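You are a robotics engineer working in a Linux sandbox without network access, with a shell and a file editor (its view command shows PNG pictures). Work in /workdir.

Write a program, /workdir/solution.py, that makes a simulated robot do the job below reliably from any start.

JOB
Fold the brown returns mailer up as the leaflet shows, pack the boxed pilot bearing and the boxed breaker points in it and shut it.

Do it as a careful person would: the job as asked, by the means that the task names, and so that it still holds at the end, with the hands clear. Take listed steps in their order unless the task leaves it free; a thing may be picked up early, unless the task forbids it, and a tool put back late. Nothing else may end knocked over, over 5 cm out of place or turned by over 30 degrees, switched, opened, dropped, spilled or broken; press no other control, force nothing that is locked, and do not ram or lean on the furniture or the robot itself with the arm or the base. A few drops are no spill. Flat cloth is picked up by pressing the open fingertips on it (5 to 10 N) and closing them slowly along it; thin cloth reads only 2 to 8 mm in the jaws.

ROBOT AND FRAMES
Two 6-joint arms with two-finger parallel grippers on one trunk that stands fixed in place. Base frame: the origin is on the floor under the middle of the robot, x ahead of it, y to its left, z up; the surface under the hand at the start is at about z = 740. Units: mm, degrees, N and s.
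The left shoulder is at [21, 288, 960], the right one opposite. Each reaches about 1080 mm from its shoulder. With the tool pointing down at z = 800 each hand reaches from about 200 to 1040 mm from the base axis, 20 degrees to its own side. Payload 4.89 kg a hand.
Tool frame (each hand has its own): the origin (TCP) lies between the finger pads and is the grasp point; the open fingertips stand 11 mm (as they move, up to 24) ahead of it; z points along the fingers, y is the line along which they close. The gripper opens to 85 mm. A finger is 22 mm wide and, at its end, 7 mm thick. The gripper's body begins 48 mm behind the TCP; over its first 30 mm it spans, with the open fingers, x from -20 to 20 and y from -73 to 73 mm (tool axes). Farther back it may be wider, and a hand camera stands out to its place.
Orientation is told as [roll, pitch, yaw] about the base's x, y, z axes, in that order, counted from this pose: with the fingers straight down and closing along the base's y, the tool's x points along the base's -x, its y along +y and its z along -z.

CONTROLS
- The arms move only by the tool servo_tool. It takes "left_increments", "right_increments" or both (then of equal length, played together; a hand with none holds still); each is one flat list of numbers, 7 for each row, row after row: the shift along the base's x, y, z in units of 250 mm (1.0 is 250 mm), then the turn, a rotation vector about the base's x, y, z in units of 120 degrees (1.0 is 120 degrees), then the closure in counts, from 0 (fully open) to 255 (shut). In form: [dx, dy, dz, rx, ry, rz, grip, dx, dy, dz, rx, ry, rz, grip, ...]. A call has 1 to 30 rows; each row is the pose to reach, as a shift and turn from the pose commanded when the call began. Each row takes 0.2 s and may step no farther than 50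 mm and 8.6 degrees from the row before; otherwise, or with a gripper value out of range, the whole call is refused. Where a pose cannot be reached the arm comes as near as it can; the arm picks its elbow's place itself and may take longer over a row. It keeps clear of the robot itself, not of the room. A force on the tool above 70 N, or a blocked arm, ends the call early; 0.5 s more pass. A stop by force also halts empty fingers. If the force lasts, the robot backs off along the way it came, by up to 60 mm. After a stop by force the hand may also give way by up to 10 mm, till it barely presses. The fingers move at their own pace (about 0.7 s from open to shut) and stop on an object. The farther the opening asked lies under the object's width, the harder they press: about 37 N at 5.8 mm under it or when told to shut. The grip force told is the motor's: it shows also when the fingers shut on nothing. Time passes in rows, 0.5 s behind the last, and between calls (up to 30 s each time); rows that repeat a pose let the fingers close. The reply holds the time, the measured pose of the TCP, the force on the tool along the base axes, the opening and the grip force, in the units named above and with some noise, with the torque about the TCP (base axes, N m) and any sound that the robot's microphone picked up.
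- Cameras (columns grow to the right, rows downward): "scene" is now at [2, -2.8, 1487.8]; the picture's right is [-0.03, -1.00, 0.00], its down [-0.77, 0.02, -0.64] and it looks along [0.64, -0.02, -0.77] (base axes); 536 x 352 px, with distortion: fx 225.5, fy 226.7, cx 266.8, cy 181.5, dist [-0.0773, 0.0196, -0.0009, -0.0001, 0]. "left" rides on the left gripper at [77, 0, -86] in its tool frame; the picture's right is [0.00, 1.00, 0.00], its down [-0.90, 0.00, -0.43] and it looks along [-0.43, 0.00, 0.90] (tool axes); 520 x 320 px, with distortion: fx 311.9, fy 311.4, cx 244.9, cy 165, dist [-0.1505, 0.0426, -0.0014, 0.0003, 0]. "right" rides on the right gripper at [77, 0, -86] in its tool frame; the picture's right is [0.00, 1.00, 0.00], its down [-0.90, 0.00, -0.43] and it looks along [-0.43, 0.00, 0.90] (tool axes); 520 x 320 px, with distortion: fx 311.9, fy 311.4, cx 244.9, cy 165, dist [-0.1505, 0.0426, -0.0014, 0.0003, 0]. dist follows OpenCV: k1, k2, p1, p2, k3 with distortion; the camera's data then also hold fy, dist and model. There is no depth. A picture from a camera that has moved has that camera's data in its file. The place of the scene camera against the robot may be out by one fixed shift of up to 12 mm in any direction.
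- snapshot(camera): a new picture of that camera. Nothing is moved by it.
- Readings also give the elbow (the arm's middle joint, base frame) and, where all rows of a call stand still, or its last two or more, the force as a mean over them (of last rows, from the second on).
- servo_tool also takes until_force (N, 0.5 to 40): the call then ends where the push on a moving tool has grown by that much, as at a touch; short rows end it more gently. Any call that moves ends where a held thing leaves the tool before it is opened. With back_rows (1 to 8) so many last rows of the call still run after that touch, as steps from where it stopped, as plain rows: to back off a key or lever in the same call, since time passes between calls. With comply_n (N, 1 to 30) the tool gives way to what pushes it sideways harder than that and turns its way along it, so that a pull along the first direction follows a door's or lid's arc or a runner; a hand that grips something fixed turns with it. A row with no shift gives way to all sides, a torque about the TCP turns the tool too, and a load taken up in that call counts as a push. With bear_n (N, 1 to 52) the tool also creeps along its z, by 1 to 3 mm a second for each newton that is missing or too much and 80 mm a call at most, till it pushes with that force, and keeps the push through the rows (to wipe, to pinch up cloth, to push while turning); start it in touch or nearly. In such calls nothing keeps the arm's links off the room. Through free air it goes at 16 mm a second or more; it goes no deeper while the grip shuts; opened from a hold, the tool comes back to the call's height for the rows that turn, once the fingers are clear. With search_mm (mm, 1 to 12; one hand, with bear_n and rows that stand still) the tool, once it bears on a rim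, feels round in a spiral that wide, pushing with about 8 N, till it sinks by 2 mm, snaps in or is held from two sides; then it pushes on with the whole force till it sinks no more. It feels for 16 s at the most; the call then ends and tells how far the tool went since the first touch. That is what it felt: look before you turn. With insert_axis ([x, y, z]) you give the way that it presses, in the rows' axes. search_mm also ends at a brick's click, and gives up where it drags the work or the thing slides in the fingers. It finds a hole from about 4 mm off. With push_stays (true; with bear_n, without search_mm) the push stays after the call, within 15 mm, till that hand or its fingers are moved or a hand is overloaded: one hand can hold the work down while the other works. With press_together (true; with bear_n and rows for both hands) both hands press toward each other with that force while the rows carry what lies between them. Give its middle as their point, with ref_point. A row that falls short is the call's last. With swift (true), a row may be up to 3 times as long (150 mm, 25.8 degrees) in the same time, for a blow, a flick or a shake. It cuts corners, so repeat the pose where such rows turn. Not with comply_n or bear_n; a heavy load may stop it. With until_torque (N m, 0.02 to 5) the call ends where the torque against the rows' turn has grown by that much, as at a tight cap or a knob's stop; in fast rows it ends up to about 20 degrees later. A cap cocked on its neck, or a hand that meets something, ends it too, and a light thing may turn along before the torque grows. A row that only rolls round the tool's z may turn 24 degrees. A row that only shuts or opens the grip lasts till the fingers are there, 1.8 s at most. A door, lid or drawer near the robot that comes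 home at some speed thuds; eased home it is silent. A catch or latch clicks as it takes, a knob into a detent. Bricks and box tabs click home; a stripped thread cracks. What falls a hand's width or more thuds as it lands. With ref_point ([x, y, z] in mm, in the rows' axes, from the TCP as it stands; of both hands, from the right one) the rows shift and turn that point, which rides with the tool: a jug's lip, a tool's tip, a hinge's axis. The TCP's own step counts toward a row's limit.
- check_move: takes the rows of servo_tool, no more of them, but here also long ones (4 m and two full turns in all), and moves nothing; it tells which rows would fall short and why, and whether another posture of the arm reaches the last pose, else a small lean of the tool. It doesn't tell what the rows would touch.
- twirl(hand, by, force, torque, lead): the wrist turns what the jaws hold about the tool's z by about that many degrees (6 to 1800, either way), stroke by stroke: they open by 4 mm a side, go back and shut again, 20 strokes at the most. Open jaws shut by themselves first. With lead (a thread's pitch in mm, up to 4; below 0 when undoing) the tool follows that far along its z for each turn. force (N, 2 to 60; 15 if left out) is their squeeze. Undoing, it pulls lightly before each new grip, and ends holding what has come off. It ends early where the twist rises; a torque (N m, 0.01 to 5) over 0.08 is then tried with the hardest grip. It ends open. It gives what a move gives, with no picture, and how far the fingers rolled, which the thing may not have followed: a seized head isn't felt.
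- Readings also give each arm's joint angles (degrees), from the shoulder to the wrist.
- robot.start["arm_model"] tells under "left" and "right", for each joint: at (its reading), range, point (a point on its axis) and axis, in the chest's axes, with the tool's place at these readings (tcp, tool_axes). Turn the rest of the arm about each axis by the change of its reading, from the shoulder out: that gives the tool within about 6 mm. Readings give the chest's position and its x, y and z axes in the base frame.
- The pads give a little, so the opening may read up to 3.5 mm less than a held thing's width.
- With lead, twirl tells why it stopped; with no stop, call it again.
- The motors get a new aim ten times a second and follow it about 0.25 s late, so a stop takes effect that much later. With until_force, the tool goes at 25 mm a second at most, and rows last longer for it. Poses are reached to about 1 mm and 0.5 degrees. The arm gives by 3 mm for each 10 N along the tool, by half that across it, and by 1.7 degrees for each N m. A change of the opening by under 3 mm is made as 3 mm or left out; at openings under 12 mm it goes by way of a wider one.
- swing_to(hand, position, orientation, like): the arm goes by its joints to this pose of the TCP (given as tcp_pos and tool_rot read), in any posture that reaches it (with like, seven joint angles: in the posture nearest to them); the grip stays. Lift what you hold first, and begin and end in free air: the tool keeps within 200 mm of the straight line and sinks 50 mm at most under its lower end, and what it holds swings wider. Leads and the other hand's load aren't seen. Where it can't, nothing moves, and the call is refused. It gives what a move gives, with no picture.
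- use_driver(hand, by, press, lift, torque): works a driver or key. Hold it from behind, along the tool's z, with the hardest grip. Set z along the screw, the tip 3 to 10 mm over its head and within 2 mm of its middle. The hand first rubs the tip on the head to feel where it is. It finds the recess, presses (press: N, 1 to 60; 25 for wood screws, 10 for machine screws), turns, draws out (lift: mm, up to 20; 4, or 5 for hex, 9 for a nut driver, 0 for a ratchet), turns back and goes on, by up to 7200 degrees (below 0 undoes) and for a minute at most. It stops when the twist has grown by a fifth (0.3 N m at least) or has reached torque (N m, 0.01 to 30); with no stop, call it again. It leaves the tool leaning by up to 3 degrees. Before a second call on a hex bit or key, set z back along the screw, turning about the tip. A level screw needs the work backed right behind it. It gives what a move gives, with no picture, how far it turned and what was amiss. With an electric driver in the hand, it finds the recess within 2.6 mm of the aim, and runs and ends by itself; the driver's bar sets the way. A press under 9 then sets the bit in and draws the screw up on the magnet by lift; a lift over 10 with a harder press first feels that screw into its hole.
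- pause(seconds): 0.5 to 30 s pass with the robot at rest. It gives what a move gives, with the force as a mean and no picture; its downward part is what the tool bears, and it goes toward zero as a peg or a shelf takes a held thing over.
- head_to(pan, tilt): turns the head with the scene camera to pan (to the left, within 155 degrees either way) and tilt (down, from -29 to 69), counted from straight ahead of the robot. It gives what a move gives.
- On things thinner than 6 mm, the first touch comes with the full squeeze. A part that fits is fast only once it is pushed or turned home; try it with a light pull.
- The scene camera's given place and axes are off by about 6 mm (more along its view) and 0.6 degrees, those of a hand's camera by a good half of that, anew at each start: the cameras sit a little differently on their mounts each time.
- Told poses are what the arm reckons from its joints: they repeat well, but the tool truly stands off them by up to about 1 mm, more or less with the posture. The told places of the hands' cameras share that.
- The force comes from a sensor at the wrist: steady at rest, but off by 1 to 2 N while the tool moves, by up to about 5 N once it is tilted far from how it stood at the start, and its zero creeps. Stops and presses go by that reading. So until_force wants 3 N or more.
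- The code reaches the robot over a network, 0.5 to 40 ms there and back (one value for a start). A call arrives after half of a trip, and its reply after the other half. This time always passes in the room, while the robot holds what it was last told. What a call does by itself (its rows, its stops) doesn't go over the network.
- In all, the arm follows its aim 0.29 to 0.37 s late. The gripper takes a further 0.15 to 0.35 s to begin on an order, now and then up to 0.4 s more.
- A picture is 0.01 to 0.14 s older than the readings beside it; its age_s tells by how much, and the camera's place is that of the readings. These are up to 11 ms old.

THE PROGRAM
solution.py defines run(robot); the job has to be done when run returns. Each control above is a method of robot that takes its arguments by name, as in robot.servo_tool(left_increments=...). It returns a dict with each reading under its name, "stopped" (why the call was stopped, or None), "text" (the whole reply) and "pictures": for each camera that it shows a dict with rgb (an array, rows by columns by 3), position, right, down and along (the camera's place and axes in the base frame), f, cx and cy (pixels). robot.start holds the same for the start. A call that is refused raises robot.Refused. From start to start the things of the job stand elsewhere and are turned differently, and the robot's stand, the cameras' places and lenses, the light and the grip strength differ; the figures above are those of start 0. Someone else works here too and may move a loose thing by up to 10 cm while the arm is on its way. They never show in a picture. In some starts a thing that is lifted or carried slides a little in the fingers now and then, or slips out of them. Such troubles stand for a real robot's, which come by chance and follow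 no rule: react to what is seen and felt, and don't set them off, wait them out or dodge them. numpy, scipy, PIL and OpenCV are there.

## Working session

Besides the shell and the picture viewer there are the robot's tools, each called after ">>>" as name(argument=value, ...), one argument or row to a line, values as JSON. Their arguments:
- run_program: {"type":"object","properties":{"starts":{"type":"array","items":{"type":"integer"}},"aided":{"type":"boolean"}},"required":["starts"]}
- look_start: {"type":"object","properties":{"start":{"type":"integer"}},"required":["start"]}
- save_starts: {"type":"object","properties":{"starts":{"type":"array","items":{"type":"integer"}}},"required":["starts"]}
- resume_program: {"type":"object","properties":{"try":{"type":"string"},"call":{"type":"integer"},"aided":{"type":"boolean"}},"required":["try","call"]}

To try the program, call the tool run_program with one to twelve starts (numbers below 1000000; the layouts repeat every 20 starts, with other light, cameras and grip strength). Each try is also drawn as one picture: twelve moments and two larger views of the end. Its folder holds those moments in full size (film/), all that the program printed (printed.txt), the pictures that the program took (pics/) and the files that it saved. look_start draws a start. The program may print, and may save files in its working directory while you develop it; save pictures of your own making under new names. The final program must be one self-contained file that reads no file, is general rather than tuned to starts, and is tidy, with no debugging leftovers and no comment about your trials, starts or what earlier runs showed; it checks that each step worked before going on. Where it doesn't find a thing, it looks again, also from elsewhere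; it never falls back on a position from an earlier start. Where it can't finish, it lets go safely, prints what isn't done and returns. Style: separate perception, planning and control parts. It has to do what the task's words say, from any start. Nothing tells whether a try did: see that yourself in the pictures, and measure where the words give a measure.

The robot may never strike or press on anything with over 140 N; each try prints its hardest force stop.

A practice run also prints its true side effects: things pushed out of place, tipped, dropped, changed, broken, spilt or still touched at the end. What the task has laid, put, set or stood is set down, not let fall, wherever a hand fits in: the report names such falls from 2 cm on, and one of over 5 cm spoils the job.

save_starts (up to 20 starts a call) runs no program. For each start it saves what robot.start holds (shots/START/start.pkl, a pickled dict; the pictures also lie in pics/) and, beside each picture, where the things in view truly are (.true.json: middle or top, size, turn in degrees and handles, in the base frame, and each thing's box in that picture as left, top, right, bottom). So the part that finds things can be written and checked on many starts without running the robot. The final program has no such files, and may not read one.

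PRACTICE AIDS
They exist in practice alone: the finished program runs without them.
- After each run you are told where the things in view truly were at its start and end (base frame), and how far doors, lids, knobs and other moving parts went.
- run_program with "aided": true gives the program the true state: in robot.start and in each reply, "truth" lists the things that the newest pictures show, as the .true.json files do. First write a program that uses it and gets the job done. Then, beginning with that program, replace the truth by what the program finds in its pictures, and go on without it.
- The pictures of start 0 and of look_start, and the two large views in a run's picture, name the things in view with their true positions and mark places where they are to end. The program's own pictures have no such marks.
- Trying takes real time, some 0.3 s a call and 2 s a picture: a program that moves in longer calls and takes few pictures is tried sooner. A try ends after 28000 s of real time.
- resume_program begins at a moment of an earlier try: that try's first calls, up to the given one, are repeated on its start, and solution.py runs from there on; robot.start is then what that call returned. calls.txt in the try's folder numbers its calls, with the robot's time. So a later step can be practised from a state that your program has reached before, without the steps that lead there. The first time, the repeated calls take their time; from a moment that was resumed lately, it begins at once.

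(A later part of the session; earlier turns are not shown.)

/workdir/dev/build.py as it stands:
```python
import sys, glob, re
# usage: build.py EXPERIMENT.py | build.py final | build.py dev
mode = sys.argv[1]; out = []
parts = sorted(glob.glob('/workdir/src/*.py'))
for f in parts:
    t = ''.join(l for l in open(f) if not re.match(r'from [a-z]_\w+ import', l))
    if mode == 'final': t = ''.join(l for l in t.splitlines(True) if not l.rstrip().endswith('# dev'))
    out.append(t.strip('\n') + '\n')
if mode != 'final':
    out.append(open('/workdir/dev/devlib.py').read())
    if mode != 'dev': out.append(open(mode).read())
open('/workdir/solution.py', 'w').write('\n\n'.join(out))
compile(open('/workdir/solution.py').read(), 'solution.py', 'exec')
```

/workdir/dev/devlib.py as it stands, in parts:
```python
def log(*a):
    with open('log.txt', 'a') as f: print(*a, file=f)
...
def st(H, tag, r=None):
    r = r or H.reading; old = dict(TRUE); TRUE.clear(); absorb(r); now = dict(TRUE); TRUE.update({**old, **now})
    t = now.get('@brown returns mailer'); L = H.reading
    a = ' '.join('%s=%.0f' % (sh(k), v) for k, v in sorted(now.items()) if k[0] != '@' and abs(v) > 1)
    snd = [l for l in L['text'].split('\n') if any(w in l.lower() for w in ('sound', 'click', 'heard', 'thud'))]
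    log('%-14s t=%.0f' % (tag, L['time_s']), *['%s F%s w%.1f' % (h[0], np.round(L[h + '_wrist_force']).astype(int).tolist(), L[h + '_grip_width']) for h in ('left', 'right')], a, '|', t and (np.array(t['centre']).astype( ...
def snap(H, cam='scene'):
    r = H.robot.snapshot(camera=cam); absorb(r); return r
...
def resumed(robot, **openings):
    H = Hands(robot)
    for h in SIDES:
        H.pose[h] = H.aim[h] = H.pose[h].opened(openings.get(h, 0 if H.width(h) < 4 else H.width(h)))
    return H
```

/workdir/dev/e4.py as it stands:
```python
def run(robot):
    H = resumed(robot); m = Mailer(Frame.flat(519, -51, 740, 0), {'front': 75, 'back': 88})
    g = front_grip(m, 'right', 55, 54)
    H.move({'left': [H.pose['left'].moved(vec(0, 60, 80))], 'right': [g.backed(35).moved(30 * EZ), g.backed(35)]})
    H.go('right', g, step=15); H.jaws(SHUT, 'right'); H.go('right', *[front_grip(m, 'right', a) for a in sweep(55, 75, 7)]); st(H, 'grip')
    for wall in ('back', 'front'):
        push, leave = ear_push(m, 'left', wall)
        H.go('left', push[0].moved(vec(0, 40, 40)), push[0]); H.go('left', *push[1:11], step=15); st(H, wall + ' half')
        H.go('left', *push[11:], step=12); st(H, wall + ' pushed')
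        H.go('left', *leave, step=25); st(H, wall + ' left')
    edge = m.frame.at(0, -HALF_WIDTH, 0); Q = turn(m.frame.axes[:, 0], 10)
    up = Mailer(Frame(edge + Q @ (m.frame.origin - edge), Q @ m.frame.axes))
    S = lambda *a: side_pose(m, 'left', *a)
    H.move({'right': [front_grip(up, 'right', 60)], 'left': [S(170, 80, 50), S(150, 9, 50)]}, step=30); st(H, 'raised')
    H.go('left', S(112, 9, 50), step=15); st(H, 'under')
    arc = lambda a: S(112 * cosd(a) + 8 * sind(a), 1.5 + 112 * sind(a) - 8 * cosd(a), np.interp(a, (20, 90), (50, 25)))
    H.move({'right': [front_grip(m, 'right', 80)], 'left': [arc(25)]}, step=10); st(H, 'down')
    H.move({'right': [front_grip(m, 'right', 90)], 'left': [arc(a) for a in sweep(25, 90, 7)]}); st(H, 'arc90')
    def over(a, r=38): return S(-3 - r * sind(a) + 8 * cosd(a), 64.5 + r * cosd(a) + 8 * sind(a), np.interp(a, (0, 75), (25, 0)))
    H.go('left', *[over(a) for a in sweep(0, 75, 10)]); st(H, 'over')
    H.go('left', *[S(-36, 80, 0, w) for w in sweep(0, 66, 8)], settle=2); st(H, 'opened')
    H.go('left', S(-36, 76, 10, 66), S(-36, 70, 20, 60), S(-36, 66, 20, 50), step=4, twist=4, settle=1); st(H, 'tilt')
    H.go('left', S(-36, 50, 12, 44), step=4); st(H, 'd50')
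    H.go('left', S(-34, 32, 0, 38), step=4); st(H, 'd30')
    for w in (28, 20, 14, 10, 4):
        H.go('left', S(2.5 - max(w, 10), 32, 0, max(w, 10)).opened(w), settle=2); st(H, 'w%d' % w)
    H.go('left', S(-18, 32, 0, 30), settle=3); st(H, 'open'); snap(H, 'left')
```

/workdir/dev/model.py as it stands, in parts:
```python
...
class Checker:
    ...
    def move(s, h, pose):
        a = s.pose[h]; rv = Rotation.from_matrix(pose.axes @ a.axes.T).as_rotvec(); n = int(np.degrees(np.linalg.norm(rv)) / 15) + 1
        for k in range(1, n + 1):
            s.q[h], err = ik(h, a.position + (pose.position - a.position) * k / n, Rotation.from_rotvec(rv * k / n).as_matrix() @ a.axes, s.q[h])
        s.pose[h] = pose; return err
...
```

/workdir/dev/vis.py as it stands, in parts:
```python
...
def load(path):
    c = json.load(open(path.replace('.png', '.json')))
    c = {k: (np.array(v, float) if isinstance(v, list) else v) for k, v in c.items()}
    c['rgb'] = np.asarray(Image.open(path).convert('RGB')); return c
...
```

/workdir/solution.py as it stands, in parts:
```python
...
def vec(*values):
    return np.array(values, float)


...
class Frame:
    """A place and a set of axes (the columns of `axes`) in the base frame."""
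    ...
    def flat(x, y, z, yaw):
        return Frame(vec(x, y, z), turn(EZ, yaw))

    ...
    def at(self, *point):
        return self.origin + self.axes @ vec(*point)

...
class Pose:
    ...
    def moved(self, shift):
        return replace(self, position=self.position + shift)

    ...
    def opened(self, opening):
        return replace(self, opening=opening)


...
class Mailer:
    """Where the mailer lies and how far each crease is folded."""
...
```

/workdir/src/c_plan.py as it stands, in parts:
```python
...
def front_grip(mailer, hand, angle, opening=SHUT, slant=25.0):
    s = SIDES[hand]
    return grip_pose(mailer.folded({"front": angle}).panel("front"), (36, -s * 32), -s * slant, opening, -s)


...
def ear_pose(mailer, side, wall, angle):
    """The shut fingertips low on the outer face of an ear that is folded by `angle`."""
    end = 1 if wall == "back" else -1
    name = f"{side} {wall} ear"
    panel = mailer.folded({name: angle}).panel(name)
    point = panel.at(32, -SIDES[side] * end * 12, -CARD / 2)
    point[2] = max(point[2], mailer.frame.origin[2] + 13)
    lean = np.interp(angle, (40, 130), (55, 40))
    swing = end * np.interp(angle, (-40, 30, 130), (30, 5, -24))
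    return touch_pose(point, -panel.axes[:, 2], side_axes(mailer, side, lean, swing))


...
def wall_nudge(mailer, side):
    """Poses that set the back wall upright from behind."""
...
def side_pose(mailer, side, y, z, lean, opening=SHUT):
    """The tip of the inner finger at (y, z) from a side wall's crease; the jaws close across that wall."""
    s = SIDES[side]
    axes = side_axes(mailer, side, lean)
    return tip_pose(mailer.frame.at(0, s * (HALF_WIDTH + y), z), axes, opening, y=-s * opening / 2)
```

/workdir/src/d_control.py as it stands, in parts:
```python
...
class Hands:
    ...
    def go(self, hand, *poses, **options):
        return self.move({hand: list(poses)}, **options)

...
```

```bash
cd /workdir; cat dev/model.py dev/vis.py dev/c3.py; cat runs/031_start0/log.txt; cat runs/028_start0/log.txt; ls runs pics
```

```text
"""offline kinematics + clearance + drawing"""
import sys, pickle; sys.path.insert(0, '/workdir/src')
from a_geom import *
from scipy.spatial import cKDTree
from PIL import Image
S0 = pickle.load(open('/workdir/shots/0/start.pkl', 'rb')); AM = S0['arm_model']; CH = vec(0, 0, 960)
IDX = [0, 1, 3, 4, 5, 6]
def fk(h, q, full=False):
    m = AM[h]; R = np.eye(3); t = np.zeros(3); ax = []; pt = []
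    for k, i in enumerate(IDX):
        a = R @ vec(*m['axis'][i]); p = R @ vec(*m['point'][i]) + t; ax.append(a); pt.append(p + CH)
        Q = turn(a, q[k] - m['at'][i]); R = Q @ R; t = Q @ (t - p) + p
    P = R @ vec(*m['tcp']) + t + CH; A = R @ np.array(m['tool_axes']).T
    return (P, A, ax, pt) if full else (P, A)
def q0(h): return np.array(AM[h]['at'])[IDX]
def ik(h, P, A, q):
    q = q.copy()
    for it in range(60):
        p, a, ax, pt = fk(h, q, True)
        e = np.r_[P - p, 200 * Rotation.from_matrix(A @ a.T).as_rotvec()]
        if np.linalg.norm(e) < 0.3: break
        J = np.array([np.r_[np.cross(x, p - o), 200 * x] for x, o in zip(ax, pt)]).T
        d = np.degrees(np.linalg.solve(J.T @ J + 30 * np.eye(6), J.T @ e)); q += d * min(1, 15 / np.abs(d).max())
    return q, np.linalg.norm(e)
def margin(h, q):
    r = np.array(AM[h]['range'])[IDX]; return np.minimum(q - r[:, 0], r[:, 1] - q).min()
def box_pts(x, y, z, d=4):
    g = [np.linspace(a, b, max(2, int(np.ceil((b - a) / d)) + 1)) for a, b in (x, y, z)]
    P = np.stack(np.meshgrid(*g), -1).reshape(-1, 3)
    on = sum(np.isclose(P[:, i], a) | np.isclose(P[:, i], b) for i, (a, b) in enumerate((x, y, z))) > 0
    return P[on]
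def link(p, q, r, hw, d=4):
    p, q = vec(*p), vec(*q); u = unit(q - p); n = vec(-u[1], u[0]); L = np.linalg.norm(q - p)
    o = [p + u * t + n * s * r for t in np.arange(0, L, d) for s in (-1, 1)] + [c + r * vec(cosd(a), sind(a)) for c in (p, q) for a in range(0, 360, 45)]
    return np.array([(x, a, b) for a, b in o for x in np.linspace(-hw, hw, 5)])
def cyl(r, z0, z1, d=8):
    return np.array([(r * cosd(a), r * sind(a), z) for z in np.arange(z0, z1 + 1, d) for a in range(0, 360, 15)])
_G = {}
def gripper(w):
    w = round(w)
    if w in _G: return _G[w]
    sn = (w / 2 - 5.7) / 57.5; a = np.degrees(np.arcsin(sn)); J = vec(13.2 + 57.5 * sn, -77.6 + 57.5 * cosd(a)); q = 40 - a
    C2 = J + (18, -6.5); C1 = vec(30.6, -83.6) + 31.8 * vec(cosd(q - 7.4), sind(q - 7.4))
    pad = box_pts((-11, 11), (w / 2, w / 2 + 7), (J[1] + 7, J[1] + 44.5), 3)
    lk = np.vstack([link((13.2, -77.6), J, 6, 19), link(J, C2, 6, 13.5), link(C1, C2, 6, 13), link(J + (4, 8), J + (1, 36), 2.5, 8), link(J + (5, 8), C2, 4, 13)])
    mir = lambda P: np.vstack([P, P * [1, -1, 1]])
    body = np.vstack([box_pts((-20, 20), (-20, 20), (-80, -63), 6), box_pts((-30, 30), (-36, 36), (-105, -80), 8), cyl(38, -175, -105)])
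    Rc = turn(EY, -25.5); cam = np.vstack([box_pts((-13, 13), (-15, 15), (-26, 0), 5) @ Rc.T + (76, 0, -90), link((0, -125), (0, -112), 3, 1) + (50, 0, 0)])
    _G[w] = {'pad': mir(pad), 'link': mir(lk), 'body': body, 'cam': cam}
    return _G[w]
def capsule(a, b, r, d=14):
    u = unit(b - a); v = unit(np.cross(u, vec(.3, .5, .8))); n = np.cross(u, v)
    return np.array([a + u * t + r * (v * cosd(k) + n * sind(k)) for t in np.linspace(0, np.linalg.norm(b - a), int(np.linalg.norm(b - a) / d) + 2) for k in range(0, 360, 30)])
def arm_pts(h, q):
    P, A, ax, pt = fk(h, q, True); z = A[:, 2]
    w3 = P - z * 242; w2 = w3 - ax[4] * ((w3 - pt[4]) @ ax[4])
    lat = w2 - pt[3]; e = pt[2]
    return np.vstack([capsule(P - z * 150, w3 - z * 58, 40), capsule(w3, w2 + unit(w2 - w3) * 58, 40), capsule(w2, pt[3] - unit(lat) * 45, 40), capsule(pt[3], e, 45), capsule(e + ax[2] * 0, pt[1] + (e - pt[1]) * 0.1, 60, 30)])
def hand_pts(pose): return {k: pose.position + v @ pose.axes.T for k, v in gripper(pose.opening).items()}
def panel_dist(m, name, P):
    L = m.panel(name).local(P); O = PANELS[name].outline; a = O; b = np.roll(O, -1, 0); e = b - a
    d = L[:, None, :2] - a; t = np.clip((d * e).sum(-1) / np.maximum((e * e).sum(-1), 1e-9), 0, 1)
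    dist = np.linalg.norm(d - t[..., None] * e, axis=-1).min(1)
    y = L[:, 1:2]; x = L[:, 0:1]
    cross = ((a[:, 1] > y) != (b[:, 1] > y)) & (x < a[:, 0] + (y - a[:, 1]) * e[:, 0] / np.where(e[:, 1] == 0, 1e-9, e[:, 1]))
    dist[cross.sum(1) % 2 == 1] = 0
    return np.hypot(dist, np.maximum(np.abs(L[:, 2]) - 1.5, 0))
class Checker:
    def __init__(s): s.q = {h: q0(h) for h in SIDES}; s.pose = {h: Pose(*fk(h, q0(h)), 85) for h in SIDES}
    def move(s, h, pose):
        a = s.pose[h]; rv = Rotation.from_matrix(pose.axes @ a.axes.T).as_rotvec(); n = int(np.degrees(np.linalg.norm(rv)) / 15) + 1
        for k in range(1, n + 1):
            s.q[h], err = ik(h, a.position + (pose.position - a.position) * k / n, Rotation.from_rotvec(rv * k / n).as_matrix() @ a.axes, s.q[h])
        s.pose[h] = pose; return err
    def check(s, tag, m, poses, limit=8, quiet=False):
        out = []; pts = {}
        for h, pose in poses.items():
            err = s.move(h, pose); G = hand_pts(pose); G['arm'] = arm_pts(h, s.q[h]); pts[h] = np.vstack(list(G.values()))
            t = '%s q=%s' % (h[0], s.q[h].round().astype(int).tolist()) + (' IKERR %.0f' % err if err > 1 else '') + (' LIMIT %.0f' % margin(h, s.q[h]) if margin(h, s.q[h]) < 8 else '')
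            w3 = pose.position - pose.axes[:, 2] * 242
            if s.q[h][2] > 157 or s.q[h][3] > 256 or (w3[0] < 225 and w3[2] < 935): t += ' BODY'
            for k, P in G.items():
                zt = P[:, 2].min() - m.frame.origin[2]
                if zt < (25 if k in ('cam', 'arm', 'body') else limit): t += ' %s/table=%.0f' % (k, zt)
                P = P[np.linalg.norm(P - m.frame.origin, axis=1) < 330]
                if len(P):
                    for name in PANELS:
                        d = panel_dist(m, name, P).min()
                        if d < limit: t += ' %s/%s=%.0f' % (k, name.replace('left ', 'L').replace('right ', 'R').replace(' ', ''), d)
            out.append(t)
        if len(pts) == 2:
            d = cKDTree(pts['left']).query(pts['right'])[0].min()
            if d < 60: out.append('HANDS %.0f' % d)
        if not quiet: print(tag, ' | '.join(out))
        s.pts = pts; s.m = m
    def draw(s, views=((0, 90), (0, 0), (90, 0), (35, 30)), scale=0.9, size=420):
        ims = []
        for az, el in views:
            f = turn(EZ, az) @ vec(cosd(el), 0, -sind(el)); r = turn(EZ, az) @ -EY; d = np.cross(f, r); c = s.m.frame.at(0, 0, 90)
            pr = lambda P: np.c_[(P - c) @ r, (P - c) @ d] * scale + size / 2
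            im = np.full((size, size, 3), 255, np.uint8)
            for h, P in s.pts.items():
                for u, v in pr(P).astype(int):
                    if 0 <= u < size and 0 <= v < size: im[v, u] = (0, 0, 200) if h == 'left' else (0, 130, 0)
            for name, part in PANELS.items():
                cv2.polylines(im, [pr(s.m.panel(name).place(np.c_[part.outline, np.zeros(len(part.outline))])).astype(np.int32)], True, (220, 60, 0), 1)
            ims.append(im)
        return np.hstack(ims)
def save(ims, name): Image.fromarray(np.vstack(ims)).save('/workdir/pics/' + name)
import numpy as np, cv2, json, glob
from PIL import Image
def load(path):
    c = json.load(open(path.replace('.png', '.json')))
    c = {k: (np.array(v, float) if isinstance(v, list) else v) for k, v in c.items()}
    c['rgb'] = np.asarray(Image.open(path).convert('RGB')); return c
def project(c, P):
    P = np.asarray(P, float); d = P - c['position']
    z = d @ c['along']; x = d @ c['right'] / z; y = d @ c['down'] / z
    k1, k2, p1, p2, k3 = c['dist']; r2 = x * x + y * y
    k = 1 + k1 * r2 + k2 * r2 ** 2 + k3 * r2 ** 3
    xd = x * k + 2 * p1 * x * y + p2 * (r2 + 2 * x * x); yd = y * k + p1 * (r2 + 2 * y * y) + 2 * p2 * x * y
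    return np.stack([c['f'] * xd + c['cx'], c['fy'] * yd + c['cy']], -1)
def plane(c, o, eu, ev, ur, vr, s, grid=10, gamma=1.0):
    u = np.arange(ur[0], ur[1], 1 / s); v = np.arange(vr[0], vr[1], 1 / s)
    U, W = np.meshgrid(u, v)
    uv = project(c, np.array(o, float) + U[..., None] * np.array(eu, float) + W[..., None] * np.array(ev, float)).astype('float32')
    im = cv2.remap(c['rgb'], uv[..., 0], uv[..., 1], cv2.INTER_CUBIC)
    im = (255 * (im / 255.) ** gamma).astype('uint8')
    if grid:
        o2 = im.copy()
        for a in range(int(np.ceil(ur[0] / grid)) * grid, int(ur[1]), grid):
            x = int(round((a - ur[0]) * s)); cv2.line(o2, (x, 0), (x, im.shape[0]), (255, 0, 0) if a % 50 == 0 else (0, 0, 255), 1)
            if a % 20 == 0: cv2.putText(im, str(a), (x - 8, 10), 0, 0.35, (255, 255, 0), 1); cv2.putText(o2, str(a), (x - 8, 10), 0, 0.35, (255, 255, 0), 1)
        for a in range(int(np.ceil(vr[0] / grid)) * grid, int(vr[1]), grid):
            y = int(round((a - vr[0]) * s)); cv2.line(o2, (0, y), (im.shape[1], y), (255, 0, 0) if a % 50 == 0 else (0, 0, 255), 1)
            if a % 20 == 0: cv2.putText(im, str(a), (0, y + 3), 0, 0.35, (255, 255, 0), 1); cv2.putText(o2, str(a), (0, y + 3), 0, 0.35, (255, 255, 0), 1)
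        im = cv2.addWeighted(im, 0.75, o2, 0.25, 0)
    return im
from model import *
from c_plan import *
m = Mailer(Frame.flat(540, 0, 740, 0), {'front': 80, 'back': 90}); C = Checker(); ims=[]
for wall in ('back', 'front'):
    for a in (-48 if wall=='back' else -20, 0, 20, 40, 60, 75, 90, 110, 130, 172):
        mm = m.folded({'left %s ear' % wall: max(a, -25)})
        C.check('%s %d' % (wall, a), mm, {'left': ear_pose(m, 'left', wall, a)}, 12)
    m = m.folded({'left %s ear' % wall: 88})
for p in wall_nudge(m, 'left'): C.check('nudge', m, {'left': p}, 12)
grip           t=76 l F[-1, 0, 0] w30.1 r F[2, 0, 6] w3.2 back=88 front=73 Lfe=1 Linner=1 Rbe=-28 | ([523, -50, 741], 0.0, 0) 
back half      t=81 l F[4, 5, 1] w0.0 r F[-3, -3, 10] w3.2 back=93 front=75 Lbe=65 Lfe=1 Linner=1 Lwing=4 lid=1 | ([519, -50, 742], 1.0, 0) 
back pushed    t=83 l F[-2, 4, 1] w0.0 r F[0, -2, 7] w2.9 back=76 front=74 Lbe=149 Lfe=1 Lwing=92 | ([522, -52, 742], -1.0, 0) 
back left      t=86 l F[-1, -1, -1] w0.0 r F[-2, -4, 9] w3.2 back=78 front=74 Lbe=76 Lfe=1 Lwing=45 Rbe=-27 | ([522, -51, 741], 0.0, 0) 
front half     t=92 l F[-2, 1, -1] w0.0 r F[0, -1, 8] w2.9 back=78 front=74 Lbe=76 Lfe=79 Lwing=45 Rbe=-27 | ([522, -51, 741], -1.0, 0) 
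front pushed   t=94 l F[1, 0, 0] w0.0 r F[0, -2, 8] w3.2 back=78 front=74 Lbe=76 Lfe=167 Lwing=45 | ([522, -51, 741], 0.0, 0) 
front left     t=96 l F[-1, 0, 0] w0.0 r F[-2, -2, 8] w3.2 back=78 front=74 Lbe=76 Lfe=85 Lwing=45 Rbe=-27 | ([521, -50, 742], 0.0, 0) 
raised         t=100 l F[-1, 0, 0] w0.0 r F[0, 1, 8] w3.2 back=81 front=59 Lfe=85 Rbe=-27 Router=3 Rtop=3 | ([522, -54, 754], 0.0, 6) 
under          t=102 l F[0, 0, 0] w0.0 r F[0, 1, 8] w3.2 back=81 front=59 Lbe=76 Lfe=85 Rbe=-27 Router=3 Rtop=3 | ([522, -54, 754], 0.0, 6) 
down           t=103 l F[0, 1, -1] w0.0 r F[2, -3, 6] w3.2 back=81 front=79 Lbe=76 Lfe=84 Linner=8 Louter=21 Ltop=9 Lwing=45 Rbe=-27 Rtop=1 | ([522, -52, 741], -1.0, 0) 
arc90          t=106 l F[-1, 2, 0] w0.0 r F[1, -2, 7] w2.9 back=74 front=89 Lbe=88 Lfe=89 Linner=5 Louter=85 Ltop=6 Lwing=82 Rtop=1 | ([521, -51, 742], 0.0, 0) 
over           t=108 l F[1, 2, 2] w0.0 r F[0, -3, 9] w2.9 back=76 front=89 Lbe=91 Lfe=90 Linner=24 Louter=90 Ltop=46 Lwing=69 lid=-1 Rtop=1 | ([520, -52, 741], 0.0, 0) 
opened         t=111 l F[0, 0, 2] w66.1 r F[1, -2, 7] w2.9 back=76 front=89 Lbe=88 Lfe=89 Linner=20 Louter=87 Ltop=58 Lwing=69 lid=-1 Rtop=1 | ([520, -51, 741], 0.0, 0) 
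tilt           t=114 l F[0, 0, 2] w50.8 r F[0, -2, 8] w3.2 back=76 front=89 Lbe=88 Lfe=89 Linner=18 Louter=84 Ltop=78 Lwing=69 lid=-1 Rtop=1 | ([520, -51, 741], 0.0, 0) 
d50            t=115 l F[0, 0, 4] w44.8 r F[-1, -2, 9] w3.2 back=76 front=90 Lbe=91 Lfe=89 Linner=50 Louter=87 Ltop=69 Lwing=69 lid=-1 Rtop=1 | ([520, -51, 741], 0.0, 0) 
d30            t=117 l F[-4, 3, 18] w38.3 r F[0, -2, 8] w2.9 back=76 front=90 Lbe=89 Lfe=89 Linner=64 Louter=88 Ltop=70 Lwing=95 Rtop=1 | ([520, -51, 741], 0.0, 0) 
w28            t=118 l F[-3, 1, 17] w27.2 r F[0, -2, 8] w3.2 back=76 front=90 Lbe=92 Lfe=89 Linner=82 Louter=90 Ltop=64 Lwing=93 Rtop=1 | ([520, -51, 741], 0.0, 0) 
w20            t=119 l F[-3, 3, 17] w19.3 r F[0, -3, 8] w3.2 back=75 front=89 Lbe=91 Lfe=90 Linner=100 Louter=90 Ltop=60 Lwing=86 Rtop=1 | ([520, -51, 741], 0.0, 0) 
w14            t=121 l F[-3, -1, 16] w15.7 r F[0, -3, 7] w3.2 back=76 front=89 Lbe=89 Lfe=89 Linner=109 Louter=89 Ltop=57 Lwing=83 Rtop=1 | ([520, -51, 741], 0.0, 0) 
w10            t=123 l F[-2, -2, 15] w12.4 r F[0, -2, 8] w3.2 back=76 front=89 Lbe=90 Lfe=90 Linner=119 Louter=90 Ltop=53 Lwing=81 Rtop=1 | ([520, -51, 741], 0.0, 0) 
w4             t=126 l F[-3, 1, 15] w9.5 r F[0, -2, 8] w3.2 back=76 front=89 Lbe=90 Lfe=90 Linner=123 Louter=90 Ltop=55 Lwing=80 Rtop=1 | ([520, -51, 741], 0.0, 0) 
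open           t=128 l F[-1, 0, 14] w30.1 r F[1, -1, 9] w3.2 back=74 front=89 Lbe=89 Lfe=89 Linner=106 Louter=89 Ltop=49 Lwing=81 lid=3 Rtop=1 | ([520, -51, 742], 0.0, 0) 
press          t=5 l F[-8, 3, 30] w85.7 r F[0, -1, 2] w60.5  | ([596, -83, 741], -3.0, 0) 
    tips [-64.1 -29.7   4.2] [-1.245e+02 -2.970e+01  1.000e-01] err [-0.7  0.3  0.9] 0.1
bite           t=7 l F[-2, 2, 28] w86.0 r F[-11, -1, 2] w61.9  | ([598, -83, 741], -3.0, 0) 
lifted         t=11 l F[4, 0, 26] w86.0 r F[-13, 1, 2] w61.9 front=69 | ([599, -83, 741], -2.0, 0) 
released       t=13 l F[-2, 2, 28] w86.0 r F[0, 0, 1] w60.5 front=33 | ([599, -83, 741], -2.0, 0) 
pre            t=16 l F[-1, 0, 0] w85.1 r F[-1, 0, 1] w40.3 front=33 | ([598, -83, 742], -2.0, 0) 
grip           t=20 l F[-1, 0, 0] w85.1 r F[1, 0, 5] w3.2 front=44 | ([601, -83, 741], -3.0, 0) 
up             t=21 l F[-1, 0, 0] w85.1 r F[2, 2, 11] w3.6 front=77 | ([601, -83, 741], -3.0, 0) 
carried        t=23 l F[-1, -1, 0] w85.1 r F[3, -2, 9] w3.2 front=77 | ([525, -52, 741], 0.0, 0) 
beside         t=28 l F[0, 0, 2] w60.8 r F[2, -1, 8] w3.2 front=78 | ([523, -51, 742], 0.0, 0) 
    tips [75.8 78.9  4.4] [ 76.  139.5   0.2] err [-0.6  0.2  1. ] 0.1
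bite           t=30 l F[5, 10, 0] w61.9 r F[-2, -6, 12] w2.9 front=79 | ([522, -53, 741], -1.0, 0) 
lifted         t=34 l F[1, 2, 3] w61.9 r F[-3, -9, 13] w2.9 front=79 Lbe=73 | ([522, -53, 741], -1.0, 0) 
released       t=36 l F[0, 0, 0] w60.8 r F[-1, -3, 10] w2.9 front=79 Lbe=35 | ([522, -52, 741], -1.0, 0) 
pre            t=38 l F[-1, -1, -1] w39.6 r F[-2, -4, 13] w2.9 front=79 Lbe=35 | ([522, -52, 741], 0.0, 0) 
grip           t=42 l F[0, -3, 2] w2.9 r F[0, -2, 9] w3.2 front=79 Lbe=60 | ([522, -51, 741], 0.0, 0) 
wall up        t=46 l F[2, 2, 1] w3.2 r F[-1, -2, 11] w3.2 back=94 front=81 | ([521, -51, 743], 0.0, 2) 
let go         t=50 l F[0, 0, 1] w3.2 r F[0, 0, 1] w30.1 back=94 front=46 Lbe=-1 | ([522, -53, 743], 1.0, 1) 
over           t=53 l F[0, 1, 3] w3.2 r F[0, 0, 1] w30.1 back=138 front=45 Lbe=-8 Rbe=-4 | ([520, -51, 743], 1.0, 1) 
over 146       t=55 l F[1, 1, 6] w3.2 r F[0, 0, 1] w30.1 back=143 front=45 Lbe=-18 Rbe=-12 | ([519, -52, 743], 1.0, 1) 
     [-0.24  0.17  0.08]
over 150       t=56 l F[1, 2, 8] w3.2 r F[0, 0, 1] w30.1 back=147 front=45 Lbe=-26 Rbe=-22 | ([519, -52, 743], 1.0, 2) 
     [-0.24  0.4  -0.01]
over 154       t=57 l F[2, 2, 12] w3.6 r F[0, -1, 1] w30.1 back=150 front=45 Lbe=-32 Rbe=-29 | ([519, -51, 744], 1.0, 2) 
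     [-0.35  0.61 -0.03]
over 158       t=58 l F[4, 3, 13] w3.6 r F[0, 0, 1] w30.1 back=152 front=45 Lbe=-41 Louter=4 Rbe=-38 | ([518, -51, 750], 1.0, 5) 
     [-0.3   0.6  -0.03]
over 162       t=60 l F[5, 1, 15] w3.6 r F[0, 0, 1] w30.1 back=155 front=42 Lbe=-48 Louter=5 Rbe=-50 | ([516, -52, 750], 0.0, 5) 
     [-0.21  0.71  0.  ]
over 166       t=61 l F[5, 0, 16] w3.6 r F[0, 0, 1] w30.1 back=157 front=28 Lbe=-56 Lfe=4 Louter=7 Rbe=-60 | ([516, -52, 753], 0.0, 6) 
     [-0.12  0.72  0.02]
back           t=66 l F[-1, 0, 0] w2.9 r F[0, 0, 1] w30.1 back=91 front=35 Lfe=1 Linner=1 Louter=3 Ltop=2 Rbe=-28 | ([518, -53, 756], -1.0, 6) 
free           t=69 l F[-1, 0, 0] w30.1 r F[0, 0, 1] w30.1 back=91 front=35 Lbe=-10 Lfe=1 Linner=1 Ltop=1 | ([518, -51, 742], 0.0, 0) 
pics:
all_scene.png
all_top.png
blank.png
c1.png
c3.png
grip.png
leaf.png
leaf2.png
rect1.png
rect2.png
t.png

runs:
002_start0
003_start0
004_start0
005_start0
006_start0
007_start0
008_start0
009_start0
010_start0
011_start0
012_start0
013_start0
014_start0
015_start0
016_start0
017_start0
018_start0
019_start0
020_start0
021_start0
022_start0
023_start0
024_start0
025_start0
026_start0
027_start0
028_start0
029_start0
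030_start0
031_start0
```

View /workdir/pics/leaf2.png

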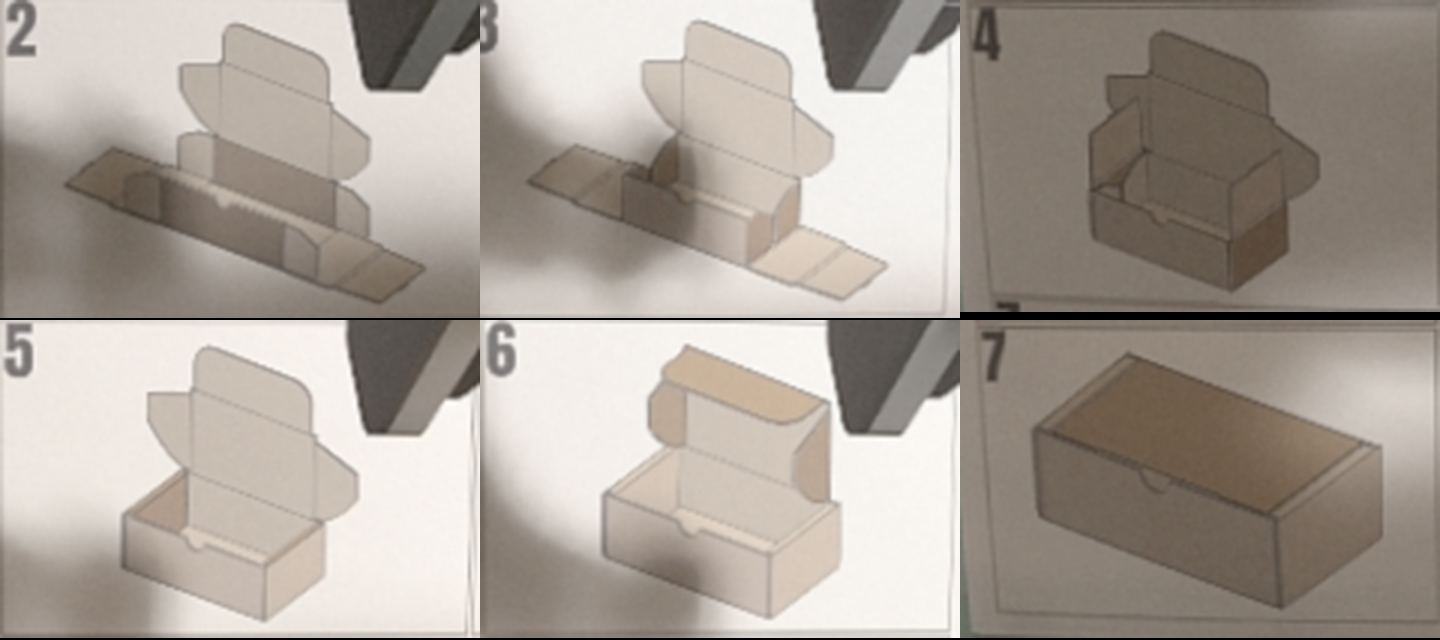

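View /workdir/pics/blank.png

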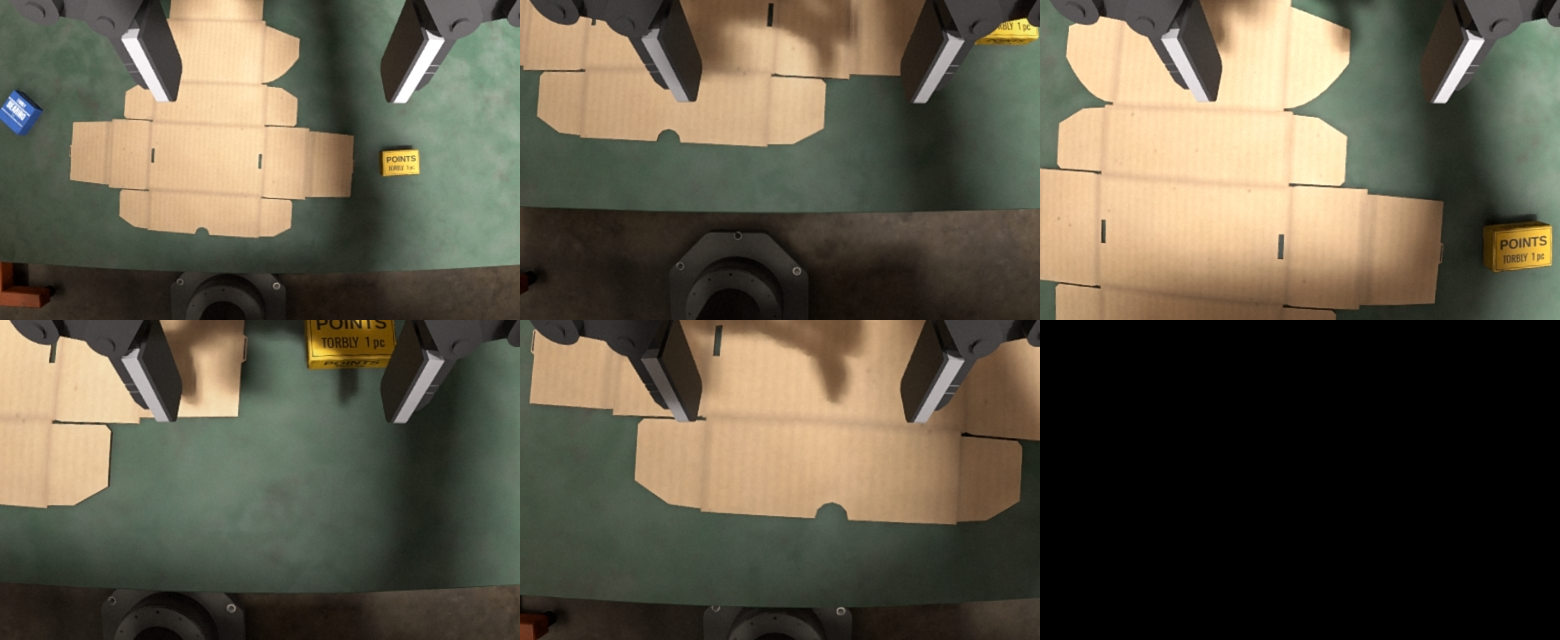

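```bash
cd /workdir; python3 - <<'E'
import json,glob
f=sorted(glob.glob('shots/0/pics/*scene*.true.json'))[0]
d=json.load(open(f))
for t in (d if isinstance(d,list) else d['things']): print(t)
E
sed -i 's/point\[2\] = max(point\[2\], mailer.frame.origin\[2\] + 13)/point[2] = max(point[2], mailer.frame.origin[2] + 15)/' src/c_plan.py
python3 - <<'E'
s=open('/workdir/dev/e4.py').read()
s=s.replace("    edge = m.frame.at(","    N = wall_nudge(m, 'left'); H.go('left', N[0].moved(vec(0, 30, 30)), *N[:2]); H.go('left', N[2], step=8, settle=1); st(H, 'nudge'); H.go('left', *N[3:], step=20); st(H, 'nudged')\n    edge = m.frame.at(")
open('/workdir/dev/e4.py','w').write(s)
E
python3 dev/build.py dev/e4.py
```

```text
{'name': 'brown returns mailer', 'centre': [596.0, -83.0, 741.0], 'size': [176.0, 103.0, 3.0], 'yaw': -93.0, 'tilt': 0, 'foot_top_z': [740.0, 743.0], 'box': [260, 178, 304, 199]}
{'name': 'boxed pilot bearing', 'centre': [669.0, 228.0, 749.0], 'size': [52.0, 52.0, 19.0], 'yaw': -128.0, 'tilt': 0, 'foot_top_z': [740.0, 759.0], 'box': [200, 168, 218, 183]}
{'name': 'brown returns mailer inside', 'top': [600.0, -83.0, 743.0], 'size': [132.0, 76.0], 'yaw': -93.0}
{'name': 'boxed breaker points', 'centre': [590.0, -372.0, 749.0], 'size': [56.0, 36.0, 18.0], 'yaw': -87.0, 'tilt': 0, 'foot_top_z': [740.0, 758.0], 'box': [343, 181, 359, 191]}
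{'name': 'brown returns mailer left inner wall', 'centre': [606.0, 106.0, 741.0], 'handles': [[607.0, 129.0, 741.0]], 'moves': 'turns', 'axis': [1.0, -0.05, 0.0], 'pivot': [604.0, 75.0, 741.0], 'now': -0.0, 'shut_open': [90.0, 0.0], 'box': [228, 179, 245, 198]}
{'name': 'brown returns mailer left wall top', 'centre': [604.0, 72.0, 741.0], 'moves': 'turns', 'axis': [1.0, -0.05, 0.0], 'pivot': [604.0, 68.0, 741.0], 'now': -0.0, 'shut_open': [90.0, 0.0], 'box': [243, 179, 246, 198]}
{'name': 'brown returns mailer left front ear', 'centre': [520.0, 29.0, 741.0], 'handles': [[525.0, 46.0, 741.0]], 'moves': 'turns', 'axis': [1.0, -0.05, 0.0], 'pivot': [516.0, 7.0, 741.0], 'now': -0.0, 'shut_open': [90.0, 0.0], 'box': [248, 199, 261, 211]}
{'name': 'brown returns mailer left outer wall', 'centre': [602.0, 37.0, 741.0], 'moves': 'turns', 'axis': [1.0, -0.05, 0.0], 'pivot': [600.0, 6.0, 741.0], 'now': -0.0, 'shut_open': [90.0, 0.0], 'box': [245, 178, 261, 199]}
{'name': 'brown returns mailer right inner wall', 'centre': [586.0, -271.0, 741.0], 'handles': [[584.0, -294.0, 741.0]], 'moves': 'turns', 'axis': [-1.0, 0.05, 0.0], 'pivot': [587.0, -240.0, 741.0], 'now': -0.0, 'shut_open': [90.0, 0.0], 'box': [318, 180, 336, 198]}
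{'name': 'brown returns mailer right wall top', 'centre': [587.0, -237.0, 741.0], 'moves': 'turns', 'axis': [-1.0, 0.05, 0.0], 'pivot': [588.0, -234.0, 741.0], 'now': -0.0, 'shut_open': [90.0, 0.0], 'box': [316, 179, 321, 198]}
{'name': 'brown returns mailer left back ear', 'centre': [683.0, 20.0, 741.0], 'handles': [[680.0, 38.0, 741.0]], 'moves': 'turns', 'axis': [1.0, -0.05, 0.0], 'pivot': [684.0, -2.0, 741.0], 'now': 0.0, 'shut_open': [90.0, 0.0], 'box': [251, 168, 262, 178]}
{'name': 'brown returns mailer right outer wall', 'centre': [589.0, -202.0, 741.0], 'moves': 'turns', 'axis': [-1.0, 0.05, 0.0], 'pivot': [591.0, -171.0, 741.0], 'now': -0.0, 'shut_open': [90.0, 0.0], 'box': [302, 178, 320, 199]}
{'name': 'brown returns mailer front wall', 'centre': [513.0, -78.0, 741.0], 'moves': 'turns', 'axis': [0.05, 1.0, 0.0], 'pivot': [544.0, -80.0, 741.0], 'now': 0.0, 'shut_open': [90.0, 0.0], 'box': [260, 198, 305, 212]}
{'name': 'brown returns mailer right back ear', 'centre': [671.0, -194.0, 741.0], 'handles': [[667.0, -211.0, 741.0]], 'moves': 'turns', 'axis': [-1.0, 0.05, 0.0], 'pivot': [675.0, -172.0, 741.0], 'now': 0.0, 'shut_open': [90.0, 0.0], 'box': [300, 168, 312, 179]}
{'name': 'brown returns mailer right front ear', 'centre': [508.0, -186.0, 741.0], 'handles': [[511.0, -203.0, 741.0]], 'moves': 'turns', 'axis': [-1.0, 0.05, 0.0], 'pivot': [507.0, -163.0, 741.0], 'now': -0.0, 'shut_open': [90.0, 0.0], 'box': [303, 198, 316, 211]}
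{'name': 'brown returns mailer left lid wing', 'centre': [765.0, 9.0, 741.0], 'handles': [[776.0, 31.0, 741.0]], 'moves': 'turns', 'axis': [1.0, -0.05, 0.0], 'pivot': [762.0, -14.0, 741.0], 'now': 0.0, 'shut_open': [90.0, 0.0], 'box': [253, 154, 264, 167]}
```

>>> resume_program(
  try="028_start0",
  call=32,
  aided=true,
)

```text
start 0: the program ran to its end; ended at 131 s after 31 calls; force stops 0; side effects: return box front is still touched; return box left inner is still touched; picture: runs/032_start0/film.png
truly, at the start (base frame, mm): brown returns mailer middle [596.0, -83.0, 741.0], turned -93.0 degrees; boxed pilot bearing middle [669.0, 228.0, 749.0], turned -128.0 degrees; brown returns mailer inside top [600.0, -83.0, 743.0], turned -93.0 degrees; boxed breaker points middle [590.0, -372.0, 749.0], turned -87.0 degrees; brown returns mailer left inner wall middle [606.0, 106.0, 741.0], turned to -0.0 degrees (shut 90.0, open 0.0); brown returns mailer left wall top middle [604.0, 72.0, 741.0], turned to -0.0 degrees (shut 90.0, open 0.0); brown returns mailer left front ear middle [520.0, 29.0, 741.0], turned to -0.0 degrees (shut 90.0, open 0.0); brown returns mailer left outer wall middle [602.0, 37.0, 741.0], turned to -0.0 degrees (shut 90.0, open 0.0); brown returns mailer right inner wall middle [586.0, -271.0, 741.0], turned to -0.0 degrees (shut 90.0, open 0.0); brown returns mailer right wall top middle [587.0, -237.0, 741.0], turned to -0.0 degrees (shut 90.0, open 0.0); brown returns mailer left back ear middle [683.0, 20.0, 741.0], turned to 0.0 degrees (shut 90.0, open 0.0); brown returns mailer right outer wall middle [589.0, -202.0, 741.0], turned to -0.0 degrees (shut 90.0, open 0.0); brown returns mailer front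 wall middle [513.0, -78.0, 741.0], turned to 0.0 degrees (shut 90.0, open 0.0); brown returns mailer right back ear middle [671.0, -194.0, 741.0], turned to 0.0 degrees (shut 90.0, open 0.0); brown returns mailer right front ear middle [508.0, -186.0, 741.0], turned to -0.0 degrees (shut 90.0, open 0.0); brown returns mailer left lid wing middle [765.0, 9.0, 741.0], turned to 0.0 degrees (shut 90.0, open 0.0)
truly, at the end (base frame, mm): brown returns mailer middle [519.0, -50.0, 741.0], turned -90.0 degrees; boxed pilot bearing middle [669.0, 228.0, 749.0], turned -128.0 degrees; brown returns mailer inside top [523.0, -50.0, 743.0], turned -90.0 degrees; brown returns mailer left wall top middle [519.0, 36.0, 805.0], turned to 80.4 degrees (shut 90.0, open 0.0); brown returns mailer left inner wall middle [519.0, 21.0, 777.0], turned to 78.5 degrees (shut 90.0, open 0.0); brown returns mailer left outer wall middle [519.0, 39.0, 773.0], turned to 88.5 degrees (shut 90.0, open 0.0); brown returns mailer left front ear middle [490.0, 35.0, 772.0], turned to 89.3 degrees (shut 90.0, open 0.0); brown returns mailer front wall middle [468.0, -50.0, 773.0], turned to 89.6 degrees (shut 90.0, open 0.0); brown returns mailer right front ear middle [468.0, -158.0, 772.0], turned to 0.2 degrees (shut 90.0, open 0.0); brown returns mailer back wall middle [573.0, -50.0, 773.0], turned to 86.3 degrees (shut 90.0, open 0.0); brown returns mailer right outer wall middle [520.0, -170.0, 742.0], turned to 0.6 degrees (shut 90.0, open 0.0); brown returns mailer lid middle [578.0, -50.0, 854.0], turned to 0.1 degrees (shut 90.0, open 0.0); brown returns mailer right back ear middle [584.0, -155.0, 771.0], turned to -28.0 degrees (shut 90.0, open 0.0); brown returns mailer right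 lid wing middle [578.0, -150.0, 854.0], turned to 0.0 degrees (shut 90.0, open 0.0); brown returns mailer right wall top middle [520.0, -205.0, 742.0], turned to 1.2 degrees (shut 90.0, open 0.0); brown returns mailer right inner wall middle [520.0, -239.0, 743.0], turned to 0.1 degrees (shut 90.0, open 0.0)
truly, parts that move: brown returns mailer left inner wall turns from 90 (shut) to 0 (open) degrees: -0 at the start, -0 to 85.5 on the way, 78.5 at the end; brown returns mailer left wall top turns from 90 (shut) to 0 (open) degrees: -0 at the start, -0 to 98.2 on the way, 80.4 at the end; brown returns mailer left front ear turns from 90 (shut) to 0 (open) degrees: -0 at the start, -0 to 172 on the way, 89.3 at the end; brown returns mailer left outer wall turns from 90 (shut) to 0 (open) degrees: -0 at the start, -0 to 90.4 on the way, 88.5 at the end; brown returns mailer right inner wall turns from 90 (shut) to 0 (open) degrees: -0 at the start, -0 to 0.1 on the way, 0.1 at the end; brown returns mailer right wall top turns from 90 (shut) to 0 (open) degrees: -0 at the start, -0 to 3.3 on the way, 1.2 at the end; brown returns mailer left back ear turns from 90 (shut) to 0 (open) degrees: 0 at the start, -9.9 to 163.2 on the way, 89.2 at the end; brown returns mailer right outer wall turns from 90 (shut) to 0 (open) degrees: -0 at the start, -0 to 2.9 on the way, 0.6 at the end
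```

```bash
cd /workdir; cat runs/032*/log.txt | cut -c1-220
```

```text
grip           t=76 l F[-1, 0, 0] w30.1 r F[2, 0, 6] w3.2 back=88 front=73 Lfe=1 Linner=1 Rbe=-28 | ([523, -50, 741], 0.0, 0) 
back half      t=82 l F[0, 1, 0] w0.0 r F[-2, -1, 10] w3.2 back=90 front=74 Lbe=66 Lfe=1 Linner=1 Ltop=1 | ([520, -50, 742], 1.0, 0) 
back pushed    t=85 l F[-2, 1, 0] w0.0 r F[-3, -1, 10] w2.9 back=80 front=74 Lbe=163 Lfe=1 Linner=1 Ltop=1 | ([521, -51, 742], 0.0, 0) 
back left      t=87 l F[-1, 1, 0] w0.0 r F[-2, -1, 9] w3.2 back=79 front=74 Lbe=83 Lfe=1 Linner=1 Ltop=1 Rbe=-28 | ([520, -50, 741], 0.0, 0) 
front half     t=93 l F[-1, 1, -1] w0.0 r F[0, 0, 7] w2.9 back=80 front=74 Lbe=83 Lfe=77 Linner=1 Rbe=-28 | ([521, -51, 741], -1.0, 0) 
front pushed   t=95 l F[1, 1, 1] w0.0 r F[0, -2, 7] w3.2 back=80 front=74 Lbe=83 Lfe=172 Linner=1 | ([521, -51, 741], 0.0, 0) 
front left     t=97 l F[-1, 0, 0] w0.0 r F[-3, -1, 10] w3.2 back=80 front=74 Lbe=83 Lfe=88 Linner=1 Rbe=-28 | ([520, -50, 742], 0.0, 0) 
nudge          t=101 l F[2, 0, -1] w0.0 r F[-2, -1, 6] w3.2 back=93 front=76 Lbe=83 Lfe=88 Linner=1 | ([519, -50, 743], 1.0, 1) 
nudged         t=103 l F[-1, -1, -1] w0.0 r F[-4, -3, 13] w3.2 back=90 front=74 Lbe=83 Lfe=88 | ([520, -50, 741], 0.0, 0) 
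raised         t=106 l F[-1, 0, 0] w0.0 r F[0, 2, 8] w3.2 back=89 front=59 Lfe=88 Linner=1 Rbe=-28 Router=3 Rtop=3 | ([522, -55, 754], 0.0, 6) 
under          t=107 l F[-1, 0, 0] w0.0 r F[1, 1, 8] w3.2 back=89 front=59 Lbe=83 Lfe=88 Linner=1 Rbe=-28 Router=3 Rtop=3 | ([522, -55, 754], 0.0, 6) 
down           t=108 l F[-1, 0, -1] w0.0 r F[1, -3, 6] w3.2 back=88 front=79 Lbe=83 Lfe=88 Linner=8 Louter=21 Ltop=9 Rtop=1 | ([522, -52, 742], -1.0, 0) 
arc90          t=111 l F[-1, 1, 0] w0.0 r F[2, -1, 5] w2.9 back=86 front=89 Lbe=89 Lfe=89 Linner=5 Louter=85 Ltop=6 | ([520, -51, 741], 0.0, 0) 
over           t=114 l F[1, 1, 2] w0.0 r F[0, -1, 7] w3.2 back=86 front=90 Lbe=90 Lfe=90 Linner=13 Louter=90 Ltop=56 | ([520, -51, 741], 0.0, 0) 
opened         t=116 l F[0, -1, 2] w66.8 r F[0, -1, 6] w3.2 back=86 front=90 Lbe=89 Lfe=89 Linner=10 Louter=88 Ltop=64 Rbe=-28 | ([520, -51, 741], 0.0, 0) 
tilt           t=119 l F[0, 1, 2] w50.0 r F[-1, -3, 9] w3.2 back=86 front=90 Lbe=89 Lfe=89 Linner=9 Louter=86 Ltop=85 Rbe=-28 | ([519, -51, 741], 0.0, 0) 
d50            t=120 l F[0, 1, 4] w44.5 r F[0, -1, 6] w3.2 back=86 front=90 Lbe=89 Lfe=89 Linner=27 Louter=86 Ltop=89 Rbe=-28 | ([519, -51, 741], 0.0, 0) 
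d30            t=122 l F[0, 0, 2] w39.6 r F[0, 0, 8] w3.2 back=86 front=90 Lbe=89 Lfe=89 Linner=39 Louter=88 Ltop=98 Rbe=-28 | ([519, -51, 741], 0.0, 0) 
w28            t=123 l F[0, -2, 0] w28.4 r F[0, 0, 6] w3.2 back=86 front=90 Lbe=89 Lfe=89 Linner=50 Louter=89 Ltop=98 Rbe=-28 | ([519, -51, 741], 0.0, 0) 
w20            t=124 l F[0, 0, 2] w20.0 r F[0, 0, 6] w3.2 back=86 front=90 Lbe=89 Lfe=89 Linner=63 Louter=89 Ltop=98 Rbe=-28 | ([519, -51, 741], 0.0, 0) 
w14            t=126 l F[0, -5, 2] w18.0 r F[-1, 0, 8] w3.2 back=86 front=90 Lbe=89 Lfe=89 Linner=75 Louter=89 Ltop=89 Rbe=-28 | ([519, -50, 741], 0.0, 0) 
w10            t=128 l F[-2, -6, 2] w16.7 r F[0, 3, 7] w3.2 back=86 front=90 Lbe=89 Lfe=89 Linner=83 Louter=89 Ltop=84 Rbe=-28 | ([519, -50, 742], 0.0, 0) 
w4             t=129 l F[-2, -6, 2] w16.4 r F[1, 3, 6] w3.2 back=86 front=90 Lbe=89 Lfe=89 Linner=86 Louter=89 Ltop=82 Rbe=-28 | ([519, -50, 741], 0.0, 0) 
open           t=131 l F[-1, -1, 1] w30.1 r F[0, 1, 6] w3.2 back=86 front=90 Lbe=89 Lfe=89 Linner=78 Louter=88 Ltop=80 Rbe=-28 | ([519, -50, 741], 0.0, 0) 
```

```bash
cd /workdir; cut -c1-100 runs/032*/calls.txt | tail -14; ls runs/032*/pics runs/032*/film
```

```text
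50 108.4 s servo_tool
51 111.3 s servo_tool
52 113.6 s servo_tool
53 116.5 s servo_tool
54 119.0 s servo_tool
55 120.3 s servo_tool
56 121.8 s servo_tool
57 123.1 s servo_tool
58 124.4 s servo_tool
59 126.4 s servo_tool
60 127.7 s servo_tool
61 129.0 s servo_tool
62 131.3 s servo_tool
63 131.4 s snapshot
runs/032_start0/film:
00_68s.png
01_74s.png
02_83s.png
03_89s.png
04_95s.png
05_101s.png
06_101s.png
07_107s.png
08_114s.png
09_120s.png
10_128s.png
11_131s.png

runs/032_start0/pics:
085_left.json
085_left.png
```

```bash
cd /workdir; cat > dev/e5.py <<'E'
def run(robot):
    H = resumed(robot, left=28); m = Mailer(Frame.flat(519, -51, 740, 0), {'front': 90, 'back': 88})
    S = lambda *a: side_pose(m, 'left', *a)
    H.move({'right': [front_grip(m, 'right', 90)], 'left': [S(2.5 - 28, 32, 0, 28)]})
    for z in (24, 18, 13):
        H.go('left', S(2.5 - 28, z, 0, 28), step=4, settle=1); st(H, 'z%d' % z)
    for w in (22, 18, 14, 11, 8, 3):
        H.go('left', S(2.5 - max(w, 10), 13, 0, max(w, 10)).opened(w), settle=3); st(H, 'w%d' % w); log('    ', H.reading['left_grip_force'])
    H.go('left', S(-18, 13, 0, 30), settle=3); st(H, 'open'); snap(H, 'left')
    H.go('left', S(-18, 90, 0, 30), settle=3); st(H, 'up'); snap(H, 'left')
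E
python3 dev/build.py dev/e5.py
```

```text
(no output)
```

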